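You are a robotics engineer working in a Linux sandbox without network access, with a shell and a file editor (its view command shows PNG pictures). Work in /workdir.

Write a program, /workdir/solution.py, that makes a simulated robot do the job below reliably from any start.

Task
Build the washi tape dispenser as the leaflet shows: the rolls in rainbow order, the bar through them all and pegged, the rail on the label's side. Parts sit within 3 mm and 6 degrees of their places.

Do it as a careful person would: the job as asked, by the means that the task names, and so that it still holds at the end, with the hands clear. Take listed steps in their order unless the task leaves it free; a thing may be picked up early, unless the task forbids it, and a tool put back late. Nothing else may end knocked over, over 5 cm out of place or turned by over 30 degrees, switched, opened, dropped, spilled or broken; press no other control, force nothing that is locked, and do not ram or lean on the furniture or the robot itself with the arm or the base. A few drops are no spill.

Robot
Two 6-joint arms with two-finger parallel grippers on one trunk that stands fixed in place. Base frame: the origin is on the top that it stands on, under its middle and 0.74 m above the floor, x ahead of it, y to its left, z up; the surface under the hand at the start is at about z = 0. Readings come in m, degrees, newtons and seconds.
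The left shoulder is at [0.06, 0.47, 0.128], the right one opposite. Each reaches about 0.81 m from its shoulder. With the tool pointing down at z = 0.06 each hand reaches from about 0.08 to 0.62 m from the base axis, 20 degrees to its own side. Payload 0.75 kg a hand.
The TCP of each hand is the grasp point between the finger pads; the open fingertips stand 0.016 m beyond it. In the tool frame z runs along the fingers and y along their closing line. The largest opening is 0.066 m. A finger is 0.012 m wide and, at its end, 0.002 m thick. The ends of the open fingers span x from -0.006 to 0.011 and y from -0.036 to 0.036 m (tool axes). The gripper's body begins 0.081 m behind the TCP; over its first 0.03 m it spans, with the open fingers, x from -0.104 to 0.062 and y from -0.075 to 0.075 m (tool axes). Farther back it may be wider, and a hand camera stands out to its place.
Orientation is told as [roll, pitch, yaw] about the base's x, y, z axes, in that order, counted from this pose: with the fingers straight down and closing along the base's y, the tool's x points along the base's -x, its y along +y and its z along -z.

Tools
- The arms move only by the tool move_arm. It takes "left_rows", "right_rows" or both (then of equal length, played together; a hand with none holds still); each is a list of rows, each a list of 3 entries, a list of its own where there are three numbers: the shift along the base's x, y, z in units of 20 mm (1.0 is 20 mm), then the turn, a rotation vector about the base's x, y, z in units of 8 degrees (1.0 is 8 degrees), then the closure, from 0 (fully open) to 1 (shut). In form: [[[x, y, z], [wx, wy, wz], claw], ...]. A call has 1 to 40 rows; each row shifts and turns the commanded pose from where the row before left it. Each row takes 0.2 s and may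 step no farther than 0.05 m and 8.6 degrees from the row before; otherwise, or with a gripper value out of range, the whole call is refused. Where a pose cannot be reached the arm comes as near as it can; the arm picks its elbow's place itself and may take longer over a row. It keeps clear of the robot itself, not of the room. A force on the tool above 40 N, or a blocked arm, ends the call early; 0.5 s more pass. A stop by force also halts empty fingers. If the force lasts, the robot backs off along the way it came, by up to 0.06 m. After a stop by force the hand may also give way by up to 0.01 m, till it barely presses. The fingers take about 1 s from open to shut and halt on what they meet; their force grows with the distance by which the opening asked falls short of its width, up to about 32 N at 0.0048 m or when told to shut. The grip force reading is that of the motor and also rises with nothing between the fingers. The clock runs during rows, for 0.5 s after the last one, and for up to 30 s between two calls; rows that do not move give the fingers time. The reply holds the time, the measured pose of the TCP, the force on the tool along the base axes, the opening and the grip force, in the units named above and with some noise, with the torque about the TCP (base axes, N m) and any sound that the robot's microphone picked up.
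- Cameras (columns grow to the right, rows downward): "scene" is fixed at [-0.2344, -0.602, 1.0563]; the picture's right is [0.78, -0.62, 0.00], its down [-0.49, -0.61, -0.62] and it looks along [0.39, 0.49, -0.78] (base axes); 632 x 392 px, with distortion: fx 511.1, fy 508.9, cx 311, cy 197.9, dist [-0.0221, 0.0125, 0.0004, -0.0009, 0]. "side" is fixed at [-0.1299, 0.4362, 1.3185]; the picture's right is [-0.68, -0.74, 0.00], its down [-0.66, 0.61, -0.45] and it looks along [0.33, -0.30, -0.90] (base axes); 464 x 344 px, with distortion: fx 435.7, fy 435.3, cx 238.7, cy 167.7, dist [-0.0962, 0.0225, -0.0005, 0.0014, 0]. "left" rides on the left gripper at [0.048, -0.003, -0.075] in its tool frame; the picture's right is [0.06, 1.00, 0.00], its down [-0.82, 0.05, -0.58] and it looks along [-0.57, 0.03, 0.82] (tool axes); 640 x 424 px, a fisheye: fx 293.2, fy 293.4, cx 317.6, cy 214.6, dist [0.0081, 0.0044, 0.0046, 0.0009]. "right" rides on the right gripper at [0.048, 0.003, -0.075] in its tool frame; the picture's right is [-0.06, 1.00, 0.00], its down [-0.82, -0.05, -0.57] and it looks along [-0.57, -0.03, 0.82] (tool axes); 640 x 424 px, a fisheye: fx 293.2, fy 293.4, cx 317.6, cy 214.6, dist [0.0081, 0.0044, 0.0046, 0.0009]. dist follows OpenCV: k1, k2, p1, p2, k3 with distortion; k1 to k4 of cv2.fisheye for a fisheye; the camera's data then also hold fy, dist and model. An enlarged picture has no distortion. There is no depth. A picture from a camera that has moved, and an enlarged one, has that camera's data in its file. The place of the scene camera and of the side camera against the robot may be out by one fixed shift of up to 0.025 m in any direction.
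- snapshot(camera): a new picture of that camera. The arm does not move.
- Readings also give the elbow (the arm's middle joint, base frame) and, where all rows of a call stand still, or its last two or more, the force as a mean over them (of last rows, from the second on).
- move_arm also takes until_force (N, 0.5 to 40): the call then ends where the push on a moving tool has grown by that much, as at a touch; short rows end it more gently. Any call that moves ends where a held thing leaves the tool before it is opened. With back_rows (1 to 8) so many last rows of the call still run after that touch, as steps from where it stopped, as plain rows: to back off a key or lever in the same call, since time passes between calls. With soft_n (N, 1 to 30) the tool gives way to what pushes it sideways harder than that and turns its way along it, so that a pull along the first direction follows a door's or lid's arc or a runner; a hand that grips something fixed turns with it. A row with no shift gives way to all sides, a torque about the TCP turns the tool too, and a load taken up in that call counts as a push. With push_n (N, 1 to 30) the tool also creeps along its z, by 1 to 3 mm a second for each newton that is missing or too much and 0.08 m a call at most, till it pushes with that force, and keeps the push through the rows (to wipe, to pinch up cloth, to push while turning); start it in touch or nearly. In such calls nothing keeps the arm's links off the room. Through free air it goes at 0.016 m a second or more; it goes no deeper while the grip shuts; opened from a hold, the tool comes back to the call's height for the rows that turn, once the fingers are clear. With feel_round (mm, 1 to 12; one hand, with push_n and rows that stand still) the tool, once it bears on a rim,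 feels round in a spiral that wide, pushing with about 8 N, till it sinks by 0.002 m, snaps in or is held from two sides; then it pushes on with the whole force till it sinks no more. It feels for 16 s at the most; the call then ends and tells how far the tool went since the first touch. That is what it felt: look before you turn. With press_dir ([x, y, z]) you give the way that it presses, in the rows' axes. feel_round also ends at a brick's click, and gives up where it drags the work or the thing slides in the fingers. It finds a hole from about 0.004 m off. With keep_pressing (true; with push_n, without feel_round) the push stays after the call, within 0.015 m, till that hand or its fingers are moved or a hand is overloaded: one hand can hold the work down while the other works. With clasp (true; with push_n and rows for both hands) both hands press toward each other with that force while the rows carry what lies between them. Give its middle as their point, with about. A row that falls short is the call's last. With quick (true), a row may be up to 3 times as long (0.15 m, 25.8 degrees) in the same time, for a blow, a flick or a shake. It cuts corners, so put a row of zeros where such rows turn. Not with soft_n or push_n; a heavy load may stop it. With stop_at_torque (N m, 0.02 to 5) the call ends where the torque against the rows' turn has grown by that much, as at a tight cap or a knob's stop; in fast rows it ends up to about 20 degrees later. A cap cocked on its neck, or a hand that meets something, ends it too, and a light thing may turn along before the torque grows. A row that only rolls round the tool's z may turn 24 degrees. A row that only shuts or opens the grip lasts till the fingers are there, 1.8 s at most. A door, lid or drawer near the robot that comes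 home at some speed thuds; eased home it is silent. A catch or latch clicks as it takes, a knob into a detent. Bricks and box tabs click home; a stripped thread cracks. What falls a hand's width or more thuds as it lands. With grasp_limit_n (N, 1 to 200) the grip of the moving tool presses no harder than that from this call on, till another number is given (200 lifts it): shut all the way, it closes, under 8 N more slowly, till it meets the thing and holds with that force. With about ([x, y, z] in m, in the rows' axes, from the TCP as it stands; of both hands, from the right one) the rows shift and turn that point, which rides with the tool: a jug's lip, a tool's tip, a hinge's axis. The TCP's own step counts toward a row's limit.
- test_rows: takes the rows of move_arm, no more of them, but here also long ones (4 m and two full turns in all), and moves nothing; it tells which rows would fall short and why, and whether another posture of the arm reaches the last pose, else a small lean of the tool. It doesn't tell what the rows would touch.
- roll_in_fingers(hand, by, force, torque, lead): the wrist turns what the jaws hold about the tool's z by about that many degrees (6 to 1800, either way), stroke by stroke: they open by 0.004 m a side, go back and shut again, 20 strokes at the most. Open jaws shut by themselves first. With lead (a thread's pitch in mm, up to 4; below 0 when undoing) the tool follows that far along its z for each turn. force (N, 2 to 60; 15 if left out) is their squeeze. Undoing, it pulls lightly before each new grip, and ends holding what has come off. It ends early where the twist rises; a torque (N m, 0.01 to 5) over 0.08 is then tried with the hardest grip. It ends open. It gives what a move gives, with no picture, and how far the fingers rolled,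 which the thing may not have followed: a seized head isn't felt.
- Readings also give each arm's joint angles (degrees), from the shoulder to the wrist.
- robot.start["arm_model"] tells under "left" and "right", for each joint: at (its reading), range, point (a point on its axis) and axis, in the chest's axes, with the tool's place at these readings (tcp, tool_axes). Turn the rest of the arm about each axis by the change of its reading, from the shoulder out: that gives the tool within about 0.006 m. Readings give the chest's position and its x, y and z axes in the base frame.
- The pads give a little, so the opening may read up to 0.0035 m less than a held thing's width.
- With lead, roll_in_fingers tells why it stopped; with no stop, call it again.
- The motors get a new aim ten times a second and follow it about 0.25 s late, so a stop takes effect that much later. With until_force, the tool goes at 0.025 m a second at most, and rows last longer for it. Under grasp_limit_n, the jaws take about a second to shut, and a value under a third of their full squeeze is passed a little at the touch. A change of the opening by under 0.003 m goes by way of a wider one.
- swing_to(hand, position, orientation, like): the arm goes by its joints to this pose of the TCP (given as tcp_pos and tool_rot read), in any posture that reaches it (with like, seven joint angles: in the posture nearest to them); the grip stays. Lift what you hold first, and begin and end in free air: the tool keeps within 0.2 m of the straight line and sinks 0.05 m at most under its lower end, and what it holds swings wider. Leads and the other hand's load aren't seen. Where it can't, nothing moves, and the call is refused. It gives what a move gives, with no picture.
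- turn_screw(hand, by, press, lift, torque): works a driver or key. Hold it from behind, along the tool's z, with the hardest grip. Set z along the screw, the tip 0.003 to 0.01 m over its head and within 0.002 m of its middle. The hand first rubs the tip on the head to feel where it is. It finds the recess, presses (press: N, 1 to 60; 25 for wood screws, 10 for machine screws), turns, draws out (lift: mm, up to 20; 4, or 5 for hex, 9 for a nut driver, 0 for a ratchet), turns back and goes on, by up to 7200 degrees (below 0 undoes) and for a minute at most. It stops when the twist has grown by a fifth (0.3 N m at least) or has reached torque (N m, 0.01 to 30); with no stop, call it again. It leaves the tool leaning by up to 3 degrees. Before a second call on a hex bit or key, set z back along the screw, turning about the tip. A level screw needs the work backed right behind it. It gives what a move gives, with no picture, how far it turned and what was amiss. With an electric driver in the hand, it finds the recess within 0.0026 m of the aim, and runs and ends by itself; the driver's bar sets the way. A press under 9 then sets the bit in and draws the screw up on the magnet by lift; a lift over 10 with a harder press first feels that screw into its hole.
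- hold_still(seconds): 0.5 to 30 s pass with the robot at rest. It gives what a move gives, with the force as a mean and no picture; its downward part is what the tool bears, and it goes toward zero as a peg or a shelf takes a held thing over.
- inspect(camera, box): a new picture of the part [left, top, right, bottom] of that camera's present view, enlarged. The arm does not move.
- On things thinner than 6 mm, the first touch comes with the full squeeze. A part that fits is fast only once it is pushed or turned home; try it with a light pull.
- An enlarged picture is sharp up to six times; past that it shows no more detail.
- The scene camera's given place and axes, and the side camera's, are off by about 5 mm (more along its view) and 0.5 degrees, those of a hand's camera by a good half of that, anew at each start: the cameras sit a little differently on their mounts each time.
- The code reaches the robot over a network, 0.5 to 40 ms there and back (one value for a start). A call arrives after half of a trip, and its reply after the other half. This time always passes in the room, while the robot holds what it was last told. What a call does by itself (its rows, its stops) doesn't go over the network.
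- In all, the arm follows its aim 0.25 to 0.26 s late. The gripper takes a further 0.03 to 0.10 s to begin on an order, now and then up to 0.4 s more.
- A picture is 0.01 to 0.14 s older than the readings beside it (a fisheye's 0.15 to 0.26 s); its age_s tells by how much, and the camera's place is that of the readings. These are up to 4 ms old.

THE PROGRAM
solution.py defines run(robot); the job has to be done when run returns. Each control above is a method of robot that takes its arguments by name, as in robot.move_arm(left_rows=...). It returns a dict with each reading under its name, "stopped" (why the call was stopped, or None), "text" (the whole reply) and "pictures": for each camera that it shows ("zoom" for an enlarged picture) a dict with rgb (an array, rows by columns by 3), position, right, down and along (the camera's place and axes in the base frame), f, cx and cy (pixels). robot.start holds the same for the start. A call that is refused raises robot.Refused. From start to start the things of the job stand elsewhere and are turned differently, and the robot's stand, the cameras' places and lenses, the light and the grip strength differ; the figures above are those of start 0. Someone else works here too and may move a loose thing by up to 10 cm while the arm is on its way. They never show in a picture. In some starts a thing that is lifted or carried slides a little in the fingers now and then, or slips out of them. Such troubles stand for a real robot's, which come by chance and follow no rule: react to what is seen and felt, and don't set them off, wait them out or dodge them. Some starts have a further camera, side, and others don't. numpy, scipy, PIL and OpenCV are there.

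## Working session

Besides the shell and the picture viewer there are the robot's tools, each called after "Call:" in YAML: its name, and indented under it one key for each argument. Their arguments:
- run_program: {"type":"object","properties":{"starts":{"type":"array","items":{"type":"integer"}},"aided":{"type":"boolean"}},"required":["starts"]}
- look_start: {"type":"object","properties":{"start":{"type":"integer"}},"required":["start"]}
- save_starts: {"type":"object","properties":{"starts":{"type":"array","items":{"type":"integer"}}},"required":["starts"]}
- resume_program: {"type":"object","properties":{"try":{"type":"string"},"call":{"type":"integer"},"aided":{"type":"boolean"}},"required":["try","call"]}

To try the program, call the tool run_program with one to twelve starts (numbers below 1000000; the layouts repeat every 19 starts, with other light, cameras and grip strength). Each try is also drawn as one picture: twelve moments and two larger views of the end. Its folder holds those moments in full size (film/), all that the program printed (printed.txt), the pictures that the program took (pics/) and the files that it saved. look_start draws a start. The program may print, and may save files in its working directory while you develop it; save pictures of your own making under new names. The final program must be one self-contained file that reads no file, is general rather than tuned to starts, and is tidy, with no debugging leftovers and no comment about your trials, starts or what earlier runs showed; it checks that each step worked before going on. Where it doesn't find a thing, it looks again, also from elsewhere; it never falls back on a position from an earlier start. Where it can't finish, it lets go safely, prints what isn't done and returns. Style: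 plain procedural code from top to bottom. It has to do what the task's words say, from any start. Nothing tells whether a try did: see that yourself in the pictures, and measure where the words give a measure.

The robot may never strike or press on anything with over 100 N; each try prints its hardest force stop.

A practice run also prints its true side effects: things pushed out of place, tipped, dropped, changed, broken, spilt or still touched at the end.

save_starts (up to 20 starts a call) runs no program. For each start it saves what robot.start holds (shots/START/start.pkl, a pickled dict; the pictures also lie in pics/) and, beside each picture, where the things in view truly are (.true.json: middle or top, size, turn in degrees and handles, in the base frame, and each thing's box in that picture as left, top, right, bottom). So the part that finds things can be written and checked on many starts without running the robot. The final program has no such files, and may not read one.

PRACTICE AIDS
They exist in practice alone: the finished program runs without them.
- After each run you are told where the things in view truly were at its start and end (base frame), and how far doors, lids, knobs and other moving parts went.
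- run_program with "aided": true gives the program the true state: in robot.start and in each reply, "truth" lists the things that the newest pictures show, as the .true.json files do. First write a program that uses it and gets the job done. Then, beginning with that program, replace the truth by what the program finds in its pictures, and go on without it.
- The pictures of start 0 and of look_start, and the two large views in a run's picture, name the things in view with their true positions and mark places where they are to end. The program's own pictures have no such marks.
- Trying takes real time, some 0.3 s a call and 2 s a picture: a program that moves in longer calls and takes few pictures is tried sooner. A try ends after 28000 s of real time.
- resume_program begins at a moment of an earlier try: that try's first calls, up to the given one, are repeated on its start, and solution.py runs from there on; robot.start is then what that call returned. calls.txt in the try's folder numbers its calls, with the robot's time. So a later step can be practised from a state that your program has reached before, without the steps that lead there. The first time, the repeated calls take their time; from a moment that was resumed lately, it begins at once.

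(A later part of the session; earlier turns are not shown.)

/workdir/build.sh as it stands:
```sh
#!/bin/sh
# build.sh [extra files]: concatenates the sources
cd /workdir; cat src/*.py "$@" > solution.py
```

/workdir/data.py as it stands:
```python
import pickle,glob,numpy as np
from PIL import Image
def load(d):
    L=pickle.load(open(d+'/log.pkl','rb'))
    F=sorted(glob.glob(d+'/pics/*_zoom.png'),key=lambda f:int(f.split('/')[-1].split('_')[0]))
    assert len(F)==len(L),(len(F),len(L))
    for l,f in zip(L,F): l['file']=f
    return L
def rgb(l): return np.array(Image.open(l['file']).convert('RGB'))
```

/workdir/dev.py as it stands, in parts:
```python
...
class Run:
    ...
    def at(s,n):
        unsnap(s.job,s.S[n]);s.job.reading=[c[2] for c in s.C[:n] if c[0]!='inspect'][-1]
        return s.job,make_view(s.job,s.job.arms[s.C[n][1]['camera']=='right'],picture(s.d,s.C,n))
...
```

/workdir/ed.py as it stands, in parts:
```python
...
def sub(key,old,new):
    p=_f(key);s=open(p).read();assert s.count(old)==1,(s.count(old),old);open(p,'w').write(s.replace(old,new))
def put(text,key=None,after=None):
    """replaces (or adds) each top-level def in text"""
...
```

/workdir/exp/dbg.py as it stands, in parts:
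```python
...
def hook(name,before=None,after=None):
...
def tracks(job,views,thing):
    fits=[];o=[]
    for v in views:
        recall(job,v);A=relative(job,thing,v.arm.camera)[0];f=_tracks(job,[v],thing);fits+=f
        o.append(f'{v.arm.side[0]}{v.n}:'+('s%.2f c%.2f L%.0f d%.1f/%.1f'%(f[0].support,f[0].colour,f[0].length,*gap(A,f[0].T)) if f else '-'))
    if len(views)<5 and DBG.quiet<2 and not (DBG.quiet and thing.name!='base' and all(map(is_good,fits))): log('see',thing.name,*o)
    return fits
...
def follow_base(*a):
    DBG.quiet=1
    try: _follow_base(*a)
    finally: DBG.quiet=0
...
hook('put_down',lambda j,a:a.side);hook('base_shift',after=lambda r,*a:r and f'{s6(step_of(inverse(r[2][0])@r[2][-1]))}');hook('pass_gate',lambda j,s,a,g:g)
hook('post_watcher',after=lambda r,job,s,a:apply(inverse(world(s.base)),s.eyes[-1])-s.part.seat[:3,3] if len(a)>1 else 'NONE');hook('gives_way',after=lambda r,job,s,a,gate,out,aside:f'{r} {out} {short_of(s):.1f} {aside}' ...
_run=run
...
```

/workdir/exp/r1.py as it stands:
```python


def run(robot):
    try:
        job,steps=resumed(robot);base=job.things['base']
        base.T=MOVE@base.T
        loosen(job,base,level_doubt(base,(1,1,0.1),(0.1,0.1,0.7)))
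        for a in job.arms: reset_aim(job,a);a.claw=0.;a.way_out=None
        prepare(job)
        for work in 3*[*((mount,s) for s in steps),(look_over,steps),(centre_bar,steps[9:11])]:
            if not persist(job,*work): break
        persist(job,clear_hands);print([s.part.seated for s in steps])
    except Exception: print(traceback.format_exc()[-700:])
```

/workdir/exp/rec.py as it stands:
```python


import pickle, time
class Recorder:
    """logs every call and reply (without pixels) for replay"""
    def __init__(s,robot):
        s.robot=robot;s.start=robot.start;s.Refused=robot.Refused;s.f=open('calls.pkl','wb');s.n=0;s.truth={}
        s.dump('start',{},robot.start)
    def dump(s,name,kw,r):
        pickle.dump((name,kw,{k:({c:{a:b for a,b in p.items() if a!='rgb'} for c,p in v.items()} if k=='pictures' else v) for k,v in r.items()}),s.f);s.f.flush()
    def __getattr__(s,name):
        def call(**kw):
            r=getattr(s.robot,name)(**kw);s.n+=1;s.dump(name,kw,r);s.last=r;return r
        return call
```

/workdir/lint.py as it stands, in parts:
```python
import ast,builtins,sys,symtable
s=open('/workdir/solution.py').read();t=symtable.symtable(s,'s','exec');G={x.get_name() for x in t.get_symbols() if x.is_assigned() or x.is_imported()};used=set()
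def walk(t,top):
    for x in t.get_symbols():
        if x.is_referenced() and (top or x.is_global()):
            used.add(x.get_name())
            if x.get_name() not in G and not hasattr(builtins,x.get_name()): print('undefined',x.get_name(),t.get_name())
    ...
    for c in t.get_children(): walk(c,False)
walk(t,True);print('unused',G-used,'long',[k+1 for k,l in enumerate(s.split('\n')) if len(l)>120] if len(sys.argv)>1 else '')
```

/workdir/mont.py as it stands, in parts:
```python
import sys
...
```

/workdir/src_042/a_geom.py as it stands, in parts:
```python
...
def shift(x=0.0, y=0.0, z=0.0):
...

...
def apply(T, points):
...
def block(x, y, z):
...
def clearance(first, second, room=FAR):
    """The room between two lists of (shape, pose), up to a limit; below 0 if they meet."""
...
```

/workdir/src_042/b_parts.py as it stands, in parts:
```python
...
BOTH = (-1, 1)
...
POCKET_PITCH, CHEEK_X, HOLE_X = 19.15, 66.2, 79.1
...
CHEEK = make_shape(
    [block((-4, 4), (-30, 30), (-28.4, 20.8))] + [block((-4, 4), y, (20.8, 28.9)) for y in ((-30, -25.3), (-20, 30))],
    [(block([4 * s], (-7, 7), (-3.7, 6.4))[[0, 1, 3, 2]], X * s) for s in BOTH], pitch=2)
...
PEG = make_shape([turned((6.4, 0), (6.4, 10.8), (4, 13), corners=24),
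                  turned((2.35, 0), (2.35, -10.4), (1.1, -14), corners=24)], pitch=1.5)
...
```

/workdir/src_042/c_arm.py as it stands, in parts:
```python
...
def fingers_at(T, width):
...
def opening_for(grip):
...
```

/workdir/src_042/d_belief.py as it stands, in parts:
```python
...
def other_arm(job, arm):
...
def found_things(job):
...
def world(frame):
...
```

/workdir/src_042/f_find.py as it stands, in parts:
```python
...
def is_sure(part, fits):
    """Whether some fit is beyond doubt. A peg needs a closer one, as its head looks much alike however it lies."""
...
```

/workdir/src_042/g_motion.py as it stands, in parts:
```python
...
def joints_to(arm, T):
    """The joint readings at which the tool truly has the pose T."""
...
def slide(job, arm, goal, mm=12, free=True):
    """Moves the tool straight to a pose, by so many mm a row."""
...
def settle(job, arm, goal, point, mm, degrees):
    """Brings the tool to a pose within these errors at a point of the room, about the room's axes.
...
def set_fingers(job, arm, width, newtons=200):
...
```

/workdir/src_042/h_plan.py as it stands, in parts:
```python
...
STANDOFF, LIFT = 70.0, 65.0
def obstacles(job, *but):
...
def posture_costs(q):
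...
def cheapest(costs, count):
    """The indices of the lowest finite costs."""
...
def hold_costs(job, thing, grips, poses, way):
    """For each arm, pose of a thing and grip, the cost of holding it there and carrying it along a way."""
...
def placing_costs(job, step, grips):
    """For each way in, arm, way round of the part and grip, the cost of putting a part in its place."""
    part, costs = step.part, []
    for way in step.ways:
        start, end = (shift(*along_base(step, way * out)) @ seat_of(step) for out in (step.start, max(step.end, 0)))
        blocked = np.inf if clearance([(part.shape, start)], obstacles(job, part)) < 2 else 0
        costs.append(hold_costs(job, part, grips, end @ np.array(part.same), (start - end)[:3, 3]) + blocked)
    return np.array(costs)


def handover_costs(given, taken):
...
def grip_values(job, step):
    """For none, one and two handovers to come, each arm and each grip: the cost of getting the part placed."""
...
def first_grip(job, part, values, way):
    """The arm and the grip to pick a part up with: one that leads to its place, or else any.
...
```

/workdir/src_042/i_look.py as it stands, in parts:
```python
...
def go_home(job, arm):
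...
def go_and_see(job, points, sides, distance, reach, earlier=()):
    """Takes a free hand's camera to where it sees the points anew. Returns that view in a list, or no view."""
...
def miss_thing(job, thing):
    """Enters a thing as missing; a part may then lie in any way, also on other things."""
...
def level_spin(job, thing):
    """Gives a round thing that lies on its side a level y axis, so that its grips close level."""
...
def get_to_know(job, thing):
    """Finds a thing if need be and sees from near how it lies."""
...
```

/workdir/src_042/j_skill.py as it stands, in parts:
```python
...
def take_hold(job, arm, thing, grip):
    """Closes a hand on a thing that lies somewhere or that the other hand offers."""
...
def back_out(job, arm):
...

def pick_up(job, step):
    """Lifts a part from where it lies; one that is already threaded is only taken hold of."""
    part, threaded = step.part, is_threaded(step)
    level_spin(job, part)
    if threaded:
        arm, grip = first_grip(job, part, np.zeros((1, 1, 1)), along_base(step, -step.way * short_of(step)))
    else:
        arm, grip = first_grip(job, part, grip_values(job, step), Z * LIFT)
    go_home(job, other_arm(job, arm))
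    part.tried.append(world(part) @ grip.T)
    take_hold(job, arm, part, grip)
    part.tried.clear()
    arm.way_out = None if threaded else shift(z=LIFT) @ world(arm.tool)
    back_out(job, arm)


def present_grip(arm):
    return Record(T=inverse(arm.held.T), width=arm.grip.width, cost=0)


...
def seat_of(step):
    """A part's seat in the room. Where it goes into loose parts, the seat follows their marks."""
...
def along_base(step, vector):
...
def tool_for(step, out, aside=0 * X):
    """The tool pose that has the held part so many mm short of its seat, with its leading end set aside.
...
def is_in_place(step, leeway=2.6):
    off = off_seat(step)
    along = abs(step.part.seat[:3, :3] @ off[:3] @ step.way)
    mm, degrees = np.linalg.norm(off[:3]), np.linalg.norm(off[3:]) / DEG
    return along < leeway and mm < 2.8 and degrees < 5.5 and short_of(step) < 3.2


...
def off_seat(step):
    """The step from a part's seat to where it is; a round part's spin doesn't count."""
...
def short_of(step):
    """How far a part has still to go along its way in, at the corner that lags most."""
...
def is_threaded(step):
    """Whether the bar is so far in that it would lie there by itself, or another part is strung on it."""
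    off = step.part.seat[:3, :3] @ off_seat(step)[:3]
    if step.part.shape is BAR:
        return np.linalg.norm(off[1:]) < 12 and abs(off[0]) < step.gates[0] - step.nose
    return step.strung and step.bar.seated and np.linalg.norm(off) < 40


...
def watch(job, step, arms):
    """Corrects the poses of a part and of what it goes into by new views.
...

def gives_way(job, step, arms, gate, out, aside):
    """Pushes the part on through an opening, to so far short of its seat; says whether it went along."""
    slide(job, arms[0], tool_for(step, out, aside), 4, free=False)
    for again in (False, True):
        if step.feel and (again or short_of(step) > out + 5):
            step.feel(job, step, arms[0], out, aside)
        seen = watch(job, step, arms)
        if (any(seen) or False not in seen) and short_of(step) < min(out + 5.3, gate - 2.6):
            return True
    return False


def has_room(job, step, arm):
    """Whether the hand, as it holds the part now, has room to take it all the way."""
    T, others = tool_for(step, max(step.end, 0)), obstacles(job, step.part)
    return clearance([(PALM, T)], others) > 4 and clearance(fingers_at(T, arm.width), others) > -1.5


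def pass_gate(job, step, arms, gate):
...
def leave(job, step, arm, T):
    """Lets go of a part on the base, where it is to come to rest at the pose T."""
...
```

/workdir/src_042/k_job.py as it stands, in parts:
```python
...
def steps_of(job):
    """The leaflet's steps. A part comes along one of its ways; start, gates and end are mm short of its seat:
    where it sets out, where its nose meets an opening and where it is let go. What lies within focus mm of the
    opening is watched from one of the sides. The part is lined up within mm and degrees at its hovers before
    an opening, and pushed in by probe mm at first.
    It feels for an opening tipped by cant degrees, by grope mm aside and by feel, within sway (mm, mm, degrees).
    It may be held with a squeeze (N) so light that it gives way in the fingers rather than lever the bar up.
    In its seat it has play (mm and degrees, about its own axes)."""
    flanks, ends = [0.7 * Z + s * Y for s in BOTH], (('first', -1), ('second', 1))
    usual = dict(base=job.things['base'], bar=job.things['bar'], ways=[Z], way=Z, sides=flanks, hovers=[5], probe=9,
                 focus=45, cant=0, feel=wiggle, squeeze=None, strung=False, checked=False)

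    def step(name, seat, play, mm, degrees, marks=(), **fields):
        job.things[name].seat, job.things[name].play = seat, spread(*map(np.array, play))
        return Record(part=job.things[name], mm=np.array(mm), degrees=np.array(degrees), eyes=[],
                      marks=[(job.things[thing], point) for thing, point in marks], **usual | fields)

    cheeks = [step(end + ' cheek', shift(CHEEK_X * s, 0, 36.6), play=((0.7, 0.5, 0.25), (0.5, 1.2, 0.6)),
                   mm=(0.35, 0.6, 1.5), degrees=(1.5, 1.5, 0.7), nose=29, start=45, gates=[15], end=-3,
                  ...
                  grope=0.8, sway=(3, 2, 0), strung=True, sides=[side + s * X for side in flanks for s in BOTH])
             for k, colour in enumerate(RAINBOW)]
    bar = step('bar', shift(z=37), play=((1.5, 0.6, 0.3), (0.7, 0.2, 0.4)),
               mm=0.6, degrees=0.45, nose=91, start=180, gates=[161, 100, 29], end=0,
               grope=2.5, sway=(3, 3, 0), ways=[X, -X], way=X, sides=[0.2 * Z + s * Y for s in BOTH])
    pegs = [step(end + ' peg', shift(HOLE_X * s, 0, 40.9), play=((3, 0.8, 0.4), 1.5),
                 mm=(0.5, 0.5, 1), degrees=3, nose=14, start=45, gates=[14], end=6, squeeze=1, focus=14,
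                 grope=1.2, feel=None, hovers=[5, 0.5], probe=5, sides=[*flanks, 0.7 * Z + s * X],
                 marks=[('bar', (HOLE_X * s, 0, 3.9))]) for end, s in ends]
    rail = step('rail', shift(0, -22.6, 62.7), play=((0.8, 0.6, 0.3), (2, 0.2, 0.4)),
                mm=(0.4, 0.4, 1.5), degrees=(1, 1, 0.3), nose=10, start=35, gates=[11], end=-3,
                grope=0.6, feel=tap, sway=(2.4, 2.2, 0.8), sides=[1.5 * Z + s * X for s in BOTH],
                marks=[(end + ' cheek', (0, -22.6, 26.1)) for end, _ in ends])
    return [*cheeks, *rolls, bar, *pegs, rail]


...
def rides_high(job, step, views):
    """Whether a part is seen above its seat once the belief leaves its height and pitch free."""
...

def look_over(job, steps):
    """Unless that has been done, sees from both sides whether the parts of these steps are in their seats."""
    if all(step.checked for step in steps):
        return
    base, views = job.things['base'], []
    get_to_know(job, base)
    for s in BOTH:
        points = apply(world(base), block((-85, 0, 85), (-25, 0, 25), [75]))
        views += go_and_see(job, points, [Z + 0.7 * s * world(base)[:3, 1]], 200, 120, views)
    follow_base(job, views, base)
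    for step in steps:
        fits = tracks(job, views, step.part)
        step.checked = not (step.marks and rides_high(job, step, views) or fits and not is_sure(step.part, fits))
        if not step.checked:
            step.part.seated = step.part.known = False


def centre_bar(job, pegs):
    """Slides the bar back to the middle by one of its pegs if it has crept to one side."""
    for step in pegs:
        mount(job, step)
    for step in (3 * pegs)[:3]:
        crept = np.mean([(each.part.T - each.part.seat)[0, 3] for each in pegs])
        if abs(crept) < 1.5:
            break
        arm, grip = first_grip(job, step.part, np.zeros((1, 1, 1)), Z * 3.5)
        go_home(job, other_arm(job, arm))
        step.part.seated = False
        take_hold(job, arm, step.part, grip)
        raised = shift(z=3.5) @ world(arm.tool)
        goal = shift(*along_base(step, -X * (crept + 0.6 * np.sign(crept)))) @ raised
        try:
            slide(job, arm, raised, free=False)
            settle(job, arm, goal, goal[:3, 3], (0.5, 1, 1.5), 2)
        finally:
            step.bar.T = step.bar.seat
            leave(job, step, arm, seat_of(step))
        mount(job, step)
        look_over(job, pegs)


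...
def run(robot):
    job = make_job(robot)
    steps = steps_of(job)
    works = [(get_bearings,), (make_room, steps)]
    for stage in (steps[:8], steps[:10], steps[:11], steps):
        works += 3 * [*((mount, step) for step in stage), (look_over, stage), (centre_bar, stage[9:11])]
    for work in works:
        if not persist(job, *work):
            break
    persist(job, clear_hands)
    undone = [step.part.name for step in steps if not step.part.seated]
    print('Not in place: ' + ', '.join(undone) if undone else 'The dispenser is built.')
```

```bash
cd /workdir && cat > e1.py <<'E'
from ed import *
# reach
sub('h',"""        costs.append(hold_costs(job, part, grips, end @ np.array(part.same), (start - end)[:3, 3]) + blocked)
    return np.array(costs)
""","""        costs.append(hold_costs(job, part, grips, end @ np.array(part.same), (start - end)[:3, 3]) + blocked)
    stretch = np.array([np.linalg.norm((seat_of(step)[:3, 3] - arm.shoulder)[:2]) - step.reach for arm in job.arms])
    return np.array(costs) + (np.maximum(stretch, 0) / 35)[:, None, None] ** 2
""")
sub('k',"""    It may be held with a squeeze (N) so light that it gives way in the fingers rather than lever the bar up.
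    In its seat it has play (mm and degrees, about its own axes).\"\"\"""",
"""    It may be held with a squeeze (N) so light that it gives way in the fingers rather than lever the bar up.
    An arm that has to reach farther than reach mm for it is shaky. It is in place when seen within so many
    mm and degrees of its seat, and there it has play (mm and degrees, about its own axes).\"\"\"""")
sub('k',"squeeze=None, strung=False, checked=False)","squeeze=None, reach=750, within=(2.8, 5.5), strung=False, checked=False)")
sub('k',"""                 marks=[('bar', (HOLE_X * s, 0, 3.9))])""","""                 reach=620, within=(7, 12), marks=[('bar', (HOLE_X * s, 0, 3.9))])""")
sub('j',"return along < leeway and mm < 2.8 and degrees < 5.5 and short_of(step) < 3.2","return along < leeway and np.less((mm, degrees), step.within).all() and short_of(step) < 3.2")
sub('j',"step.strung and step.bar.seated and","step.strung and step.bar.parent is step.base and")
put('''
def gives_way(job, step, arms, gate, out, aside):
    """Pushes the part on through an opening, to so far short of its seat; says whether it went along.
    A lightly held part that has entered is only lowered, so that it doesn't drag the bar."""
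    goal = tool_for(step, out, aside)
    if step.squeeze and short_of(step) < gate - 2.6:
        if short_of(step) < out + 1.5:
            return True
        goal = shift(z=out - short_of(step)) @ world(arms[0].tool)
    slide(job, arms[0], goal, 4, free=False)
    for again in (False, True):
        if step.feel and (again or short_of(step) > out + 5):
            step.feel(job, step, arms[0], out, aside)
        seen = watch(job, step, arms)
        if (any(seen) or False not in seen) and short_of(step) < min(out + 5.3, gate - 2.6):
            return True
    return False
''')
put('''
def pick_up(job, step):
    """Lifts a part from where it lies; one that is already threaded is only taken hold of,
    and one that may stick in the bar is held too lightly to take that along."""
    part, threaded = step.part, is_threaded(step)
    level_spin(job, part)
    if threaded:
        arm, grip = first_grip(job, part, np.zeros((1, 1, 1)), along_base(step, -step.way * short_of(step)))
    else:
        arm, grip = first_grip(job, part, grip_values(job, step), Z * LIFT)
    go_home(job, other_arm(job, arm))
    part.tried.append(world(part) @ grip.T)
    take_hold(job, arm, part, grip)
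    part.tried.clear()
    if step.squeeze and np.linalg.norm(off_seat(step)[:3]) < 20:
        set_fingers(job, arm, 0, step.squeeze)
    arm.way_out = None if threaded else shift(z=LIFT) @ world(arm.tool)
    back_out(job, arm)
''')
put('''
def look_over(job, steps):
    """Unless that has been done, sees from both sides whether the parts of these steps are in their seats.
    Those that rest on other parts may ride high, and so may a cheek that the bar has levered up."""
    if all(step.checked for step in steps):
        return
    base, views = job.things['base'], []
    get_to_know(job, base)
    for s in BOTH:
        points = apply(world(base), block((-85, 0, 85), (-25, 0, 25), [75]))
        views += go_and_see(job, points, [Z + 0.7 * s * world(base)[:3, 1]], 200, 120, views)
    follow_base(job, views, base)
    for step in steps:
        fits = tracks(job, views, step.part)
        high = (step.marks or step.part.shape is CHEEK) and rides_high(job, step, views)
        step.checked = not (high or fits and not is_sure(step.part, fits))
        if not step.checked:
            step.part.seated = step.part.known = False
''')
put('''
def drag_bar(job, step, arm, grip, mm):
    """Slides the bar along its length by a peg, which is raised a little so that it doesn't press on the bar."""
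    go_home(job, other_arm(job, arm))
    step.part.seated = False
    take_hold(job, arm, step.part, grip)
    raised = shift(z=3.5) @ world(arm.tool)
    goal = shift(*along_base(step, X * (mm + 0.6 * np.sign(mm)))) @ raised
    try:
        slide(job, arm, raised, free=False)
        settle(job, arm, goal, goal[:3, 3], (0.5, 1, 1.5), 2)
    finally:
        step.bar.T = step.bar.seat
        leave(job, step, arm, seat_of(step))
''',after='look_over')
put('''
def centre_bar(job, pegs):
    """Slides the bar back to the middle, by the handier of its pegs, if it has crept to one side."""
    crept = sum((step.part.T - step.part.seat)[0, 3] / 2 for step in pegs)
    if all(step.checked for step in pegs) and abs(crept) > 1.5:
        costs = [hold_costs(job, step.part, step.part.grips, [world(step.part)], Z * 3.5) for step in pegs]
        for k, a, _, n in cheapest(np.array(costs), 1):
            drag_bar(job, pegs[k], job.arms[a], pegs[k].part.grips[n], -crept)
''')
E
python3 e1.py; grep -n "mm=(0.5, 1, 1.5)\|(0.5, 1, 1.5)" src/*.py; cat mkres.py | head -20; grep -n "centre_bar\|look_over" exp/dbg.py
```

```text
src/k_job.py:134:        settle(job, arm, goal, goal[:3, 3], (0.5, 1, 1.5), 2)
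# mkres.py run call : exp/res.py with the belief at that call, for resume_program
from dev import *
import base64,zlib
R=Run(sys.argv[1]);n=int(sys.argv[2]);st=R.S[max(k for k in R.S if k<=n)]
aims={s:read_pose(R.C[0][2],s) for s in('left','right')};claws={s:0. for s in aims}
for name,kw,r in R.C[1:n+1]:
    if name=='swing_to': aims[kw['hand']]=read_pose({'a_tcp_pos':kw['position'],'a_tool_rot':kw['orientation']},'a')
    if name=='move_arm':
        for s in aims:
            for m,w,c in kw.get(s+'_rows',[]): aims[s]=pose(rotation(np.array(w)*8*DEG)@aims[s][:3,:3],aims[s][:3,3]+20*np.array(m));claws[s]=c
            if r['stopped'] and s+'_rows' in kw: aims[s]=read_pose(r,s)
b=base64.b85encode(zlib.compress(pickle.dumps((R.C[0][2],st,aims,claws))))
open('exp/res.py','w').write(f'''

import base64,zlib
def resumed(robot):
    start,st,aims,claws=pickle.loads(zlib.decompress(base64.b85decode({b!r})))
    robot=Recorder(robot);now=robot.start;robot.start=start;robot.f.seek(0);robot.f.truncate();robot.dump('start',{{}},start);job=make_job(robot);steps=steps_of(job)
    job.cov=np.float64(st[0]);job.cov+=1e-6*np.diag(np.diag(job.cov))
    for f,d in zip(job.frames,st[1]): vars(f).update({{k:(None if v is None else job.frames[v]) if k in('parent','held') else v for k,v in d.items()}})
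63:hook('post_watcher',after=lambda r,job,s,a:apply(inverse(world(s.base)),s.eyes[-1])-s.part.seat[:3,3] if len(a)>1 else 'NONE');hook('gives_way',after=lambda r,job,s,a,gate,out,aside:f'{r} {out} {short_of(s):.1f} {aside}');hook('look_over',lambda *a:'',lambda r,job,S:'\n'+'\n'.join(f'{DBG.job.robot.n} 0 {s.part.name} {s.part.seated} {s6(off_seat(s))}' for s in S))
68:hook('gauge_depth',after=lambda r,j,s:s6(off_seat(s)));hook('centre_bar',lambda j,P:[round((p.part.T-p.part.seat)[0,3],1) for p in P],lambda r,j,P:[round((p.part.T-p.part.seat)[0,3],1) for p in P])
79:_look_over=look_over
80:def look_over(job,S):
81:    if not all(s.checked for s in S): _look_over(job,S)
```

```bash
cd /workdir && cat > e1.py <<'E'
from ed import *
sub('k',"    step.part.seated = False\n    take_hold(job, arm, step.part, grip)","    step.part.seated = step.checked = False\n    take_hold(job, arm, step.part, grip)")
put('''
def centre_bar(job, steps):
    """Once all else is in order, slides a bar that has crept back to the middle by the handier of its pegs."""
    pegs = [step for step in steps if step.part.shape is PEG]
    crept = sum((step.part.T - step.part.seat)[0, 3] / 2 for step in pegs)
    if all(step.checked for step in steps) and abs(crept) > 1.5:
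        costs = [hold_costs(job, step.part, step.part.grips, [world(step.part)], Z * 3.5) for step in pegs]
        for k, a, _, n in cheapest(np.array(costs), 1):
            drag_bar(job, pegs[k], job.arms[a], pegs[k].part.grips[n], -crept)
''')
sub('k',"works += 3 * [*((mount, step) for step in stage), (look_over, stage), (centre_bar, stage[9:11])]","works += 5 * [(centre_bar, stage), *((mount, step) for step in stage), (look_over, stage)]")
E
python3 e1.py
python3 - <<'E'
s=open('/workdir/exp/dbg.py').read()
i=s.index(";hook('centre_bar'");j=s.index('\n',i)
s=s[:i]+";hook('drag_bar',lambda j,s,a,g,mm:f'{s.part.name} {a.side} {mm:.1f}');hook('rides_high',after=lambda r,j,s,v:f'{s.part.name} {r} {short_of(s):.1f}')"+s[j:]
open('/workdir/exp/dbg.py','w').write(s)
s=open('/workdir/exp/r1.py').read()
s=s.replace("for work in 3*[*((mount,s) for s in steps),(look_over,steps),(centre_bar,steps[9:11])]:","for work in [w for st in (steps[:11],steps) for w in 5*[(centre_bar,st),*((mount,s) for s in st),(look_over,st)]]:")
open('/workdir/exp/r1.py','w').write(s)
E
cat > exp/r2.py <<'E'
MOVE=shift()
def prepare(job): miss_thing(job,job.things['second peg'])
E
./py mkres.py 044_start304 776; ./build.sh exp/rec.py exp/dbg.py exp/res.py exp/r1.py exp/r2.py
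```

```text
(no output)
```

Call:
resume_program:
  try: "044_start304"
  call: 775
  aided: true

```text
start 304: the program ran to its end; ended at 1527 s after 306 calls; force stops 0; side effects: none; picture: runs/045_start304/film.png
truly, at the start (base frame, m): dispenser base middle [0.404, -0.126, 0.015], turned 51.0 degrees; dotted tape roll middle [0.163, 0.112, 0.029], turned 154.0 degrees; dotted tape roll middle [0.228, 0.248, 0.029], turned 154.0 degrees; dotted tape roll middle [0.119, 0.022, 0.029], turned 154.0 degrees; dotted tape roll middle [0.184, 0.157, 0.029], turned 154.0 degrees; dotted tape roll middle [0.141, 0.067, 0.029], turned 154.0 degrees; dotted tape roll middle [0.206, 0.203, 0.029], turned 154.0 degrees; end cheek middle [0.386, 0.324, 0.035], turned -87.0 degrees; lock peg middle [0.612, 0.285, 0.006], turned -123.0 degrees; end cheek middle [0.389, 0.269, 0.035], turned -87.0 degrees; lock peg middle [0.4, 0.477, 0.006], turned -46.0 degrees; spindle bar middle [0.128, -0.146, 0.018], turned -94.0 degrees; notched rail middle [0.179, -0.149, 0.016], turned -94.0 degrees; parts holder middle [0.39, 0.249, 0.011], turned -87.0 degrees; bar rest middle [0.153, -0.148, 0.007], turned -94.0 degrees; roll holder middle [0.173, 0.135, 0.007], turned -116.0 degrees
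truly, at the end (base frame, m): dispenser base middle [0.38, -0.215, 0.015], turned 60.0 degrees; dotted tape roll middle [0.357, -0.257, 0.033], turned 148.0 degrees; dotted tape roll middle [0.365, -0.24, 0.033], turned -29.0 degrees; dotted tape roll middle [0.375, -0.224, 0.033], turned 150.0 degrees; dotted tape roll middle [0.385, -0.208, 0.033], turned 150.0 degrees; dotted tape roll middle [0.393, -0.19, 0.033], turned 150.0 degrees; dotted tape roll middle [0.403, -0.173, 0.033], turned -29.0 degrees; end cheek middle [0.348, -0.272, 0.037], turned 61.0 degrees; lock peg middle [0.341, -0.284, 0.041], turned -132.0 degrees; end cheek middle [0.412, -0.158, 0.037], turned 60.0 degrees; lock peg middle [0.418, -0.145, 0.041], turned -78.0 degrees; spindle bar middle [0.38, -0.215, 0.038], turned -119.0 degrees; notched rail middle [0.4, -0.226, 0.063], turned -119.0 degrees; parts holder middle [0.39, 0.249, 0.011], turned -87.0 degrees; bar rest middle [0.153, -0.148, 0.007], turned -94.0 degrees; roll holder middle [0.174, 0.135, 0.007], turned -116.0 degrees
no hand can get at the first cheek
no hand can get at the first cheek
no hand can get at the first cheek
no hand can get at the first cheek
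no hand can get at the first cheek
no hand can get at the first cheek
no hand can get at the first cheek
[True, True, True, True, True, True, True, True, True, True, True, True]
```

```bash
cd /workdir && grep -v " see \| slide \|grip_values\|first_grip\|settle\|roll True\|search" runs/045_start304/log.txt | sed 's/  */ /g' | cut -c1-130 | awk '$1<250' | grep -v "rides_high.*False" | head -78
```

```text
 3 1071 mount second peg
 9 1077 find -> second peg [ 415.2 -143. 51.5] z[-0. 0. -1.] 
 21 1093 find -> second peg [ 415.4 -144.5 41.1] z[-0.1 0.1 1. ] 
 21 1093 mount -> DONE second peg [6s]
 21 1093 look_over 
 27 1104 rides_high -> first cheek True 3.8 
 27 1104 rides_high -> first cheek [-5.1 0.3 1.1 -3.7 11.9 -3.3] 
 27 1104 rides_high -> first peg True 4.2 
 27 1104 rides_high -> first peg [-4.8 5. 3.9 -2.3 -0.2 0. ] 
 27 1104 look_over -> 
27 0 first cheek False [-5.1 0.3 1.1 -3.7 11.9 -3.3]
27 0 second cheek True [ 0.7 -0.2 -0.4 -0.2 3.5 0.6]
27 0 red roll False [ 0.4 0.1 0.1 -1.5 -0.1 -0. ]
27 0 orange roll False [ 0.3 -1.5 0.3 1.3 0.4 0. ]
27 0 bar True [ 2.1 -0.3 -0.4 -0.9 0.1 1.1]
27 0 first peg False [-4.8 5. 3.9 -2.3 -0.2 0. ]
27 0 second peg True [-2.2 -0.1 0.1 -0.4 -0.2 -0. ] [3s]
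 27 1104 mount first cheek
 36 1121 SETBACK no hand can get at the first cheek
 39 1127 mount first cheek
 45 1137 choose_twin -> first cheek UNSURE 
 45 1137 find -> first cheek [ 342. -266.8 44.2] z[-0.2 0.2 1. ] 
 51 1145 SETBACK no hand can get at the first cheek
 54 1151 mount first cheek
 60 1160 choose_twin -> first cheek UNSURE 
 60 1160 find -> first cheek [ 342.1 -266.9 44.9] z[-0.2 0.2 1. ] 
 66 1168 SETBACK no hand can get at the first cheek
 69 1175 mount first cheek
 75 1184 choose_twin -> first cheek UNSURE 
 75 1184 find -> first cheek [ 342.2 -267.1 44.3] z[-0.2 0.2 1. ] 
 81 1193 SETBACK no hand can get at the first cheek
 84 1199 mount first cheek
 90 1208 choose_twin -> first cheek UNSURE 
 90 1208 find -> first cheek [ 342.1 -267.1 44.4] z[-0.2 0.2 1. ] 
 96 1217 SETBACK no hand can get at the first cheek
 99 1223 mount first cheek
 105 1233 find -> first cheek [ 342. -267.2 44.5] z[-0.8 0.5 -0.3] 
 111 1243 choose_twin -> first cheek UNSURE 
 114 1248 choose_twin -> first cheek UNSURE 
 117 1255 choose_twin -> first cheek UNSURE 
 117 1255 find -> first cheek [ 342. -267.5 44.6] z[-0.2 0.2 1. ] [4s]
 117 1255 SETBACK no hand can get at the first cheek
 120 1265 mount first cheek
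 126 1275 choose_twin -> first cheek UNSURE 
 126 1275 find -> first cheek [ 342. -267.2 44.3] z[-0.2 0.2 1. ] 
 132 1285 SETBACK no hand can get at the first cheek
 135 1292 mount first cheek
 141 1302 find -> first cheek [ 342. -267.3 44.2] z[ 0.8 -0.5 0.3] 
 147 1313 choose_twin -> first cheek UNSURE 
 150 1317 choose_twin -> first cheek UNSURE 
 153 1322 choose_twin -> first cheek UNSURE 
 153 1322 find -> first cheek [ 341.8 -267.5 44.5] z[-0.2 0.2 1. ] [4s]
 153 1322 take_hold right first cheek pad[ 0. 12.6 12.6] z[ 0.1 -0.7 -0.7] y[1. 0. 0.] q[ 71.4 28. 117. -69.3 71.1 143.4]
 163 1342 take_hold -> width 7.1 
 163 1342 fit_in right pad[ 0.1 11.5 12.1] z[ 0.1 -0.7 -0.7] y[1. 0. 0.] q[ 63.3 18.7 118.7 -60.3 56.4 131.3]
 164 1347 post_watcher -> [170.6 59.5 230.6] 
 164 1347 pass_gate 15
 168 1349 watch -> [ 1.1 -6.5 21.9 7.1 -2.3 1.1] 
 174 1354 watch -> [-0.4 -2.3 21.9 6. -1.6 0.3] 
 182 1364 watch -> [-0.3 0.2 6.3 -0.6 0.1 0.2] 
 182 1364 gives_way -> True 6 6.6 [0. 0. 0.] 
 186 1367 watch -> [ 0.2 -0.3 -0.3 0.1 0.2 0.3] 
 186 1367 gives_way -> True -3 -0.3 [0. 0. 0.] 
 191 1372 watch -> [ 0.4 -0.3 -0.1 -0.2 -0.5 0.4] 
 191 1372 mount -> DONE first cheek [15s]
 191 1372 mount red roll
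 197 1381 mount -> DONE red roll 
 197 1381 mount orange roll
 203 1389 mount -> DONE orange roll 
 203 1389 mount first peg
 209 1399 mount -> DONE first peg 
 209 1399 look_over 
 215 1406 look_over -> 
215 0 first cheek True [ 0.4 -0.1 -0.1 -0.3 -0.3 0.4]
215 0 second cheek True [ 0.8 0.2 -0.3 -0.4 -0.1 0.1]
215 0 bar True [-0.3 -0.1 -0.1 -0.8 0.1 0.7]
215 0 first peg True [-1.2 0.3 -0.1 -0.5 -0.5 -0. ]
215 0 second peg True [-0.7 0.3 -0. -0.4 -0.1 -0. ] 
```

```bash
cd /workdir && ./py vw.py 045_start304 24 27 48 51 c4 s330; cat > t_ch.py <<'E'
from dev import *
R=Run('045_start304')
for n in (51,81):
    job,v=R.at(n);step=R.steps[0];part=step.part;others=obstacles(job,part);out=[]
    for g in part.grips:
        T=world(part)@g.T;lean=np.degrees(np.arccos(-T[2,2]))
        if lean<70 and abs(T[2,1])<0.6:
            q=joints_to(job.arms[1],np.array([T,T@shift(z=-70)]))
            if np.isfinite(posture_costs(q).max()):
                f=fingers_at(T,opening_for(g))+fingers_at(T,g.width)
                c=sorted((round(clearance(f,[(t.shape,world(t))],8),1),t.name) for t in found_things(job) if t is not part)[:2]
                out.append((c,g.width,round(lean)))
    for o in sorted(out)[-4:]: print(n,o)
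E
./py t_ch.py | sed 's/np.float64//g'; python3 ed.py opening_for
```

```text
51 ([((5.0), 'base'), (8, 'bar')], 60, 25)
51 ([((5.2), 'base'), (8, 'bar')], 60, 37)
51 ([((6.2), 'base'), (8, 'bar')], 60, 21)
51 ([((6.4), 'base'), (8, 'bar')], 60, 18)
81 ([((5.3), 'base'), (8, 'bar')], 60, 37)
81 ([((5.4), 'base'), (8, 'bar')], 60, 25)
81 ([((6.2), 'base'), (8, 'bar')], 60, 21)
81 ([((6.5), 'base'), (8, 'bar')], 60, 18)
def opening_for(grip):
    return min(OPENING, grip.width + 13)
```

View /workdir/v/a.png

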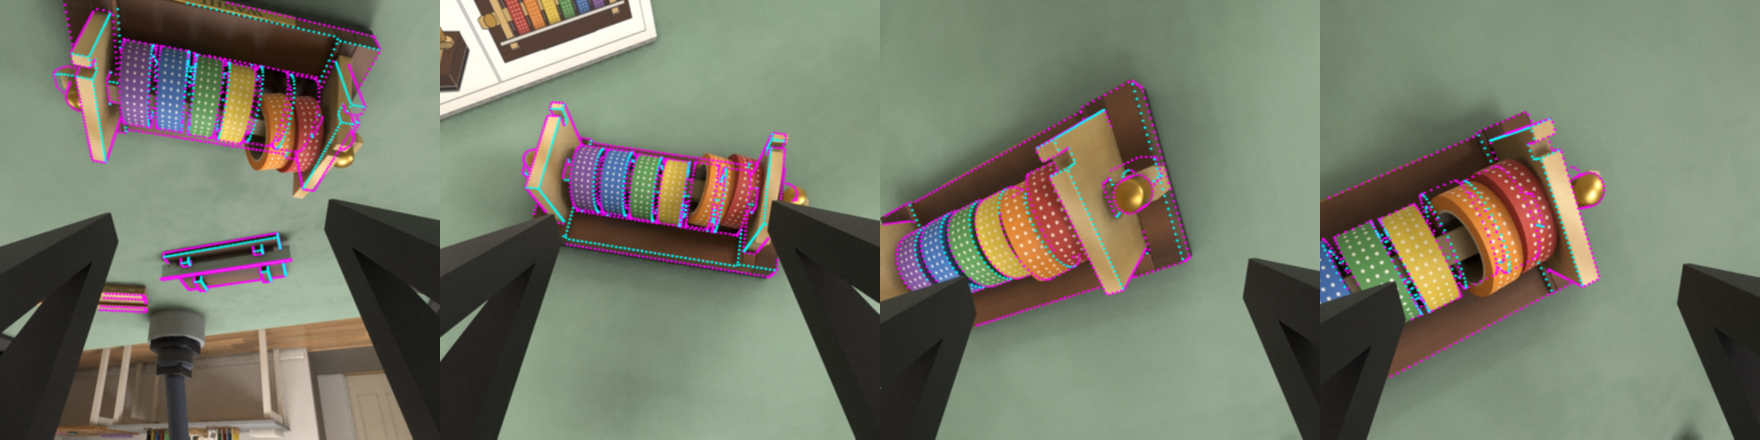

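```bash
cd /workdir && cat > e1.py <<'E'
from ed import *
sub('j',"np.zeros((1, 1, 1)), along_base(step, -step.way * short_of(step)))","np.zeros((1, 1, 1)), (seat_of(step) - world(part))[:3, 3])")
E
python3 e1.py; ./build.sh exp/rec.py exp/dbg.py exp/res.py exp/r1.py exp/r2.py; cat > t_ch.py <<'E'
from dev import *
R=Run('045_start304')
for n in (36,51,66,81,96,132):
    job,v=R.at(n);step=R.steps[0];part=step.part
    c=hold_costs(job,part,part.grips,[world(part)],(seat_of(step)-world(part))[:3,3])
    print(n,[(a,part.grips[k].width,round(float(c[a,0,k]),1)) for a,_,k in np.array(cheapest(c,3)).tolist()])
E
./py t_ch.py
```

```text
36 [(1, 60, 6.2), (1, 60, 6.6), (1, 60, 7.6)]
51 [(1, 60, 8.8), (1, 8, 9.5), (1, 8, 9.5)]
66 [(1, 60, 9.3), (1, 8, 9.7), (1, 8, 9.7)]
81 [(1, 60, 9.0), (1, 8, 10.1), (1, 8, 10.1)]
96 [(1, 60, 9.2), (1, 8, 10.6), (1, 8, 11.0)]
132 [(1, 60, 8.6), (1, 8, 9.4), (1, 8, 10.0)]
```

Call:
resume_program:
  try: "044_start304"
  call: 775
  aided: true

```text
start 304: the program ran to its end; ended at 1415 s after 268 calls; force stops 0; side effects: none; picture: runs/046_start304/film.png
truly, at the start (base frame, m): dispenser base middle [0.404, -0.126, 0.015], turned 51.0 degrees; dotted tape roll middle [0.163, 0.112, 0.029], turned 154.0 degrees; dotted tape roll middle [0.228, 0.248, 0.029], turned 154.0 degrees; dotted tape roll middle [0.119, 0.022, 0.029], turned 154.0 degrees; dotted tape roll middle [0.184, 0.157, 0.029], turned 154.0 degrees; dotted tape roll middle [0.141, 0.067, 0.029], turned 154.0 degrees; dotted tape roll middle [0.206, 0.203, 0.029], turned 154.0 degrees; end cheek middle [0.386, 0.324, 0.035], turned -87.0 degrees; lock peg middle [0.612, 0.285, 0.006], turned -123.0 degrees; end cheek middle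 [0.389, 0.269, 0.035], turned -87.0 degrees; lock peg middle [0.4, 0.477, 0.006], turned -46.0 degrees; spindle bar middle [0.128, -0.146, 0.018], turned -94.0 degrees; notched rail middle [0.179, -0.149, 0.016], turned -94.0 degrees; parts holder middle [0.39, 0.249, 0.011], turned -87.0 degrees; bar rest middle [0.153, -0.148, 0.007], turned -94.0 degrees; roll holder middle [0.173, 0.135, 0.007], turned -116.0 degrees
truly, at the end (base frame, m): dispenser base middle [0.38, -0.215, 0.015], turned 60.0 degrees; dotted tape roll middle [0.356, -0.257, 0.033], turned -30.0 degrees; dotted tape roll middle [0.365, -0.24, 0.033], turned -30.0 degrees; dotted tape roll middle [0.374, -0.223, 0.033], turned 150.0 degrees; dotted tape roll middle [0.383, -0.207, 0.033], turned -30.0 degrees; dotted tape roll middle [0.393, -0.19, 0.033], turned 150.0 degrees; dotted tape roll middle [0.403, -0.173, 0.033], turned -29.0 degrees; end cheek middle [0.347, -0.272, 0.037], turned 60.0 degrees; lock peg middle [0.342, -0.284, 0.041], turned -131.0 degrees; end cheek middle [0.412, -0.157, 0.037], turned 60.0 degrees; lock peg middle [0.419, -0.145, 0.041], turned -159.0 degrees; spindle bar middle [0.38, -0.215, 0.038], turned -119.0 degrees; notched rail middle [0.399, -0.226, 0.063], turned -119.0 degrees; parts holder middle [0.39, 0.249, 0.011], turned -87.0 degrees; bar rest middle [0.153, -0.148, 0.007], turned -93.0 degrees; roll holder middle [0.174, 0.135, 0.007], turned -116.0 degrees
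[True, True, True, True, True, True, True, True, True, True, True, True]
```

```bash
cd /workdir && ./build.sh && ./py lint.py a | tail -1; awk 'length>120' solution.py | head; wc -l solution.py; ls src; cp -r src src_047; diff -r src_042 src | head -200
```

```text
unused {'run', 'FINGERTIP'} long []
2214 solution.py
a_geom.py
b_parts.py
c_arm.py
d_belief.py
e_vision.py
f_find.py
g_motion.py
h_plan.py
i_look.py
j_skill.py
k_job.py
diff -r src_042/h_plan.py src/h_plan.py
162c162,163
<     return np.array(costs)
---
>     stretch = np.array([np.linalg.norm((seat_of(step)[:3, 3] - arm.shoulder)[:2]) - step.reach for arm in job.arms])
>     return np.array(costs) + (np.maximum(stretch, 0) / 35)[:, None, None] ** 2
diff -r src_042/j_skill.py src/j_skill.py
93c93,94
<     """Lifts a part from where it lies; one that is already threaded is only taken hold of."""
---
>     """Lifts a part from where it lies; one that is already threaded is only taken hold of,
>     and one that may stick in the bar is held too lightly to take that along."""
97c98
<         arm, grip = first_grip(job, part, np.zeros((1, 1, 1)), along_base(step, -step.way * short_of(step)))
---
>         arm, grip = first_grip(job, part, np.zeros((1, 1, 1)), (seat_of(step) - world(part))[:3, 3])
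103a105,106
>     if step.squeeze and np.linalg.norm(off_seat(step)[:3]) < 20:
>         set_fingers(job, arm, 0, step.squeeze)
180c183
<     return along < leeway and mm < 2.8 and degrees < 5.5 and short_of(step) < 3.2
---
>     return along < leeway and np.less((mm, degrees), step.within).all() and short_of(step) < 3.2
211c214
<     return step.strung and step.bar.seated and np.linalg.norm(off) < 40
---
>     return step.strung and step.bar.parent is step.base and np.linalg.norm(off) < 40
338,339c341,348
<     """Pushes the part on through an opening, to so far short of its seat; says whether it went along."""
<     slide(job, arms[0], tool_for(step, out, aside), 4, free=False)
---
>     """Pushes the part on through an opening, to so far short of its seat; says whether it went along.
>     A lightly held part that has entered is only lowered, so that it doesn't drag the bar."""
>     goal = tool_for(step, out, aside)
>     if step.squeeze and short_of(step) < gate - 2.6:
>         if short_of(step) < out + 1.5:
>             return True
>         goal = shift(z=out - short_of(step)) @ world(arms[0].tool)
>     slide(job, arms[0], goal, 4, free=False)
diff -r src_042/k_job.py src/k_job.py
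12c12,13
<     In its seat it has play (mm and degrees, about its own axes)."""
---
>     An arm that has to reach farther than reach mm for it is shaky. It is in place when seen within so many
>     mm and degrees of its seat, and there it has play (mm and degrees, about its own axes)."""
15c16
<                  focus=45, cant=0, feel=wiggle, squeeze=None, strung=False, checked=False)
---
>                  focus=45, cant=0, feel=wiggle, squeeze=None, reach=750, within=(2.8, 5.5), strung=False, checked=False)
35c36
<                  marks=[('bar', (HOLE_X * s, 0, 3.9))]) for end, s in ends]
---
>                  reach=620, within=(7, 12), marks=[('bar', (HOLE_X * s, 0, 3.9))]) for end, s in ends]
106c107,108
<     """Unless that has been done, sees from both sides whether the parts of these steps are in their seats."""
---
>     """Unless that has been done, sees from both sides whether the parts of these steps are in their seats.
>     Those that rest on other parts may ride high, and so may a cheek that the bar has levered up."""
117c119,120
<         step.checked = not (step.marks and rides_high(job, step, views) or fits and not is_sure(step.part, fits))
---
>         high = (step.marks or step.part.shape is CHEEK) and rides_high(job, step, views)
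>         step.checked = not (high or fits and not is_sure(step.part, fits))
122,143c125,147
< def centre_bar(job, pegs):
<     """Slides the bar back to the middle by one of its pegs if it has crept to one side."""
<     for step in pegs:
<         mount(job, step)
<     for step in (3 * pegs)[:3]:
<         crept = np.mean([(each.part.T - each.part.seat)[0, 3] for each in pegs])
<         if abs(crept) < 1.5:
<             break
<         arm, grip = first_grip(job, step.part, np.zeros((1, 1, 1)), Z * 3.5)
<         go_home(job, other_arm(job, arm))
<         step.part.seated = False
<         take_hold(job, arm, step.part, grip)
<         raised = shift(z=3.5) @ world(arm.tool)
<         goal = shift(*along_base(step, -X * (crept + 0.6 * np.sign(crept)))) @ raised
<         try:
<             slide(job, arm, raised, free=False)
<             settle(job, arm, goal, goal[:3, 3], (0.5, 1, 1.5), 2)
<         finally:
<             step.bar.T = step.bar.seat
<             leave(job, step, arm, seat_of(step))
<         mount(job, step)
<         look_over(job, pegs)
---
> def drag_bar(job, step, arm, grip, mm):
>     """Slides the bar along its length by a peg, which is raised a little so that it doesn't press on the bar."""
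>     go_home(job, other_arm(job, arm))
>     step.part.seated = step.checked = False
>     take_hold(job, arm, step.part, grip)
>     raised = shift(z=3.5) @ world(arm.tool)
>     goal = shift(*along_base(step, X * (mm + 0.6 * np.sign(mm)))) @ raised
>     try:
>         slide(job, arm, raised, free=False)
>         settle(job, arm, goal, goal[:3, 3], (0.5, 1, 1.5), 2)
>     finally:
>         step.bar.T = step.bar.seat
>         leave(job, step, arm, seat_of(step))
> 
> 
> def centre_bar(job, steps):
>     """Once all else is in order, slides a bar that has crept back to the middle by the handier of its pegs."""
>     pegs = [step for step in steps if step.part.shape is PEG]
>     crept = sum((step.part.T - step.part.seat)[0, 3] / 2 for step in pegs)
>     if all(step.checked for step in steps) and abs(crept) > 1.5:
>         costs = [hold_costs(job, step.part, step.part.grips, [world(step.part)], Z * 3.5) for step in pegs]
>         for k, a, _, n in cheapest(np.array(costs), 1):
>             drag_bar(job, pegs[k], job.arms[a], pegs[k].part.grips[n], -crept)
172c176
<         works += 3 * [*((mount, step) for step in stage), (look_over, stage), (centre_bar, stage[9:11])]
---
>         works += 5 * [(centre_bar, stage), *((mount, step) for step in stage), (look_over, stage)]
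```

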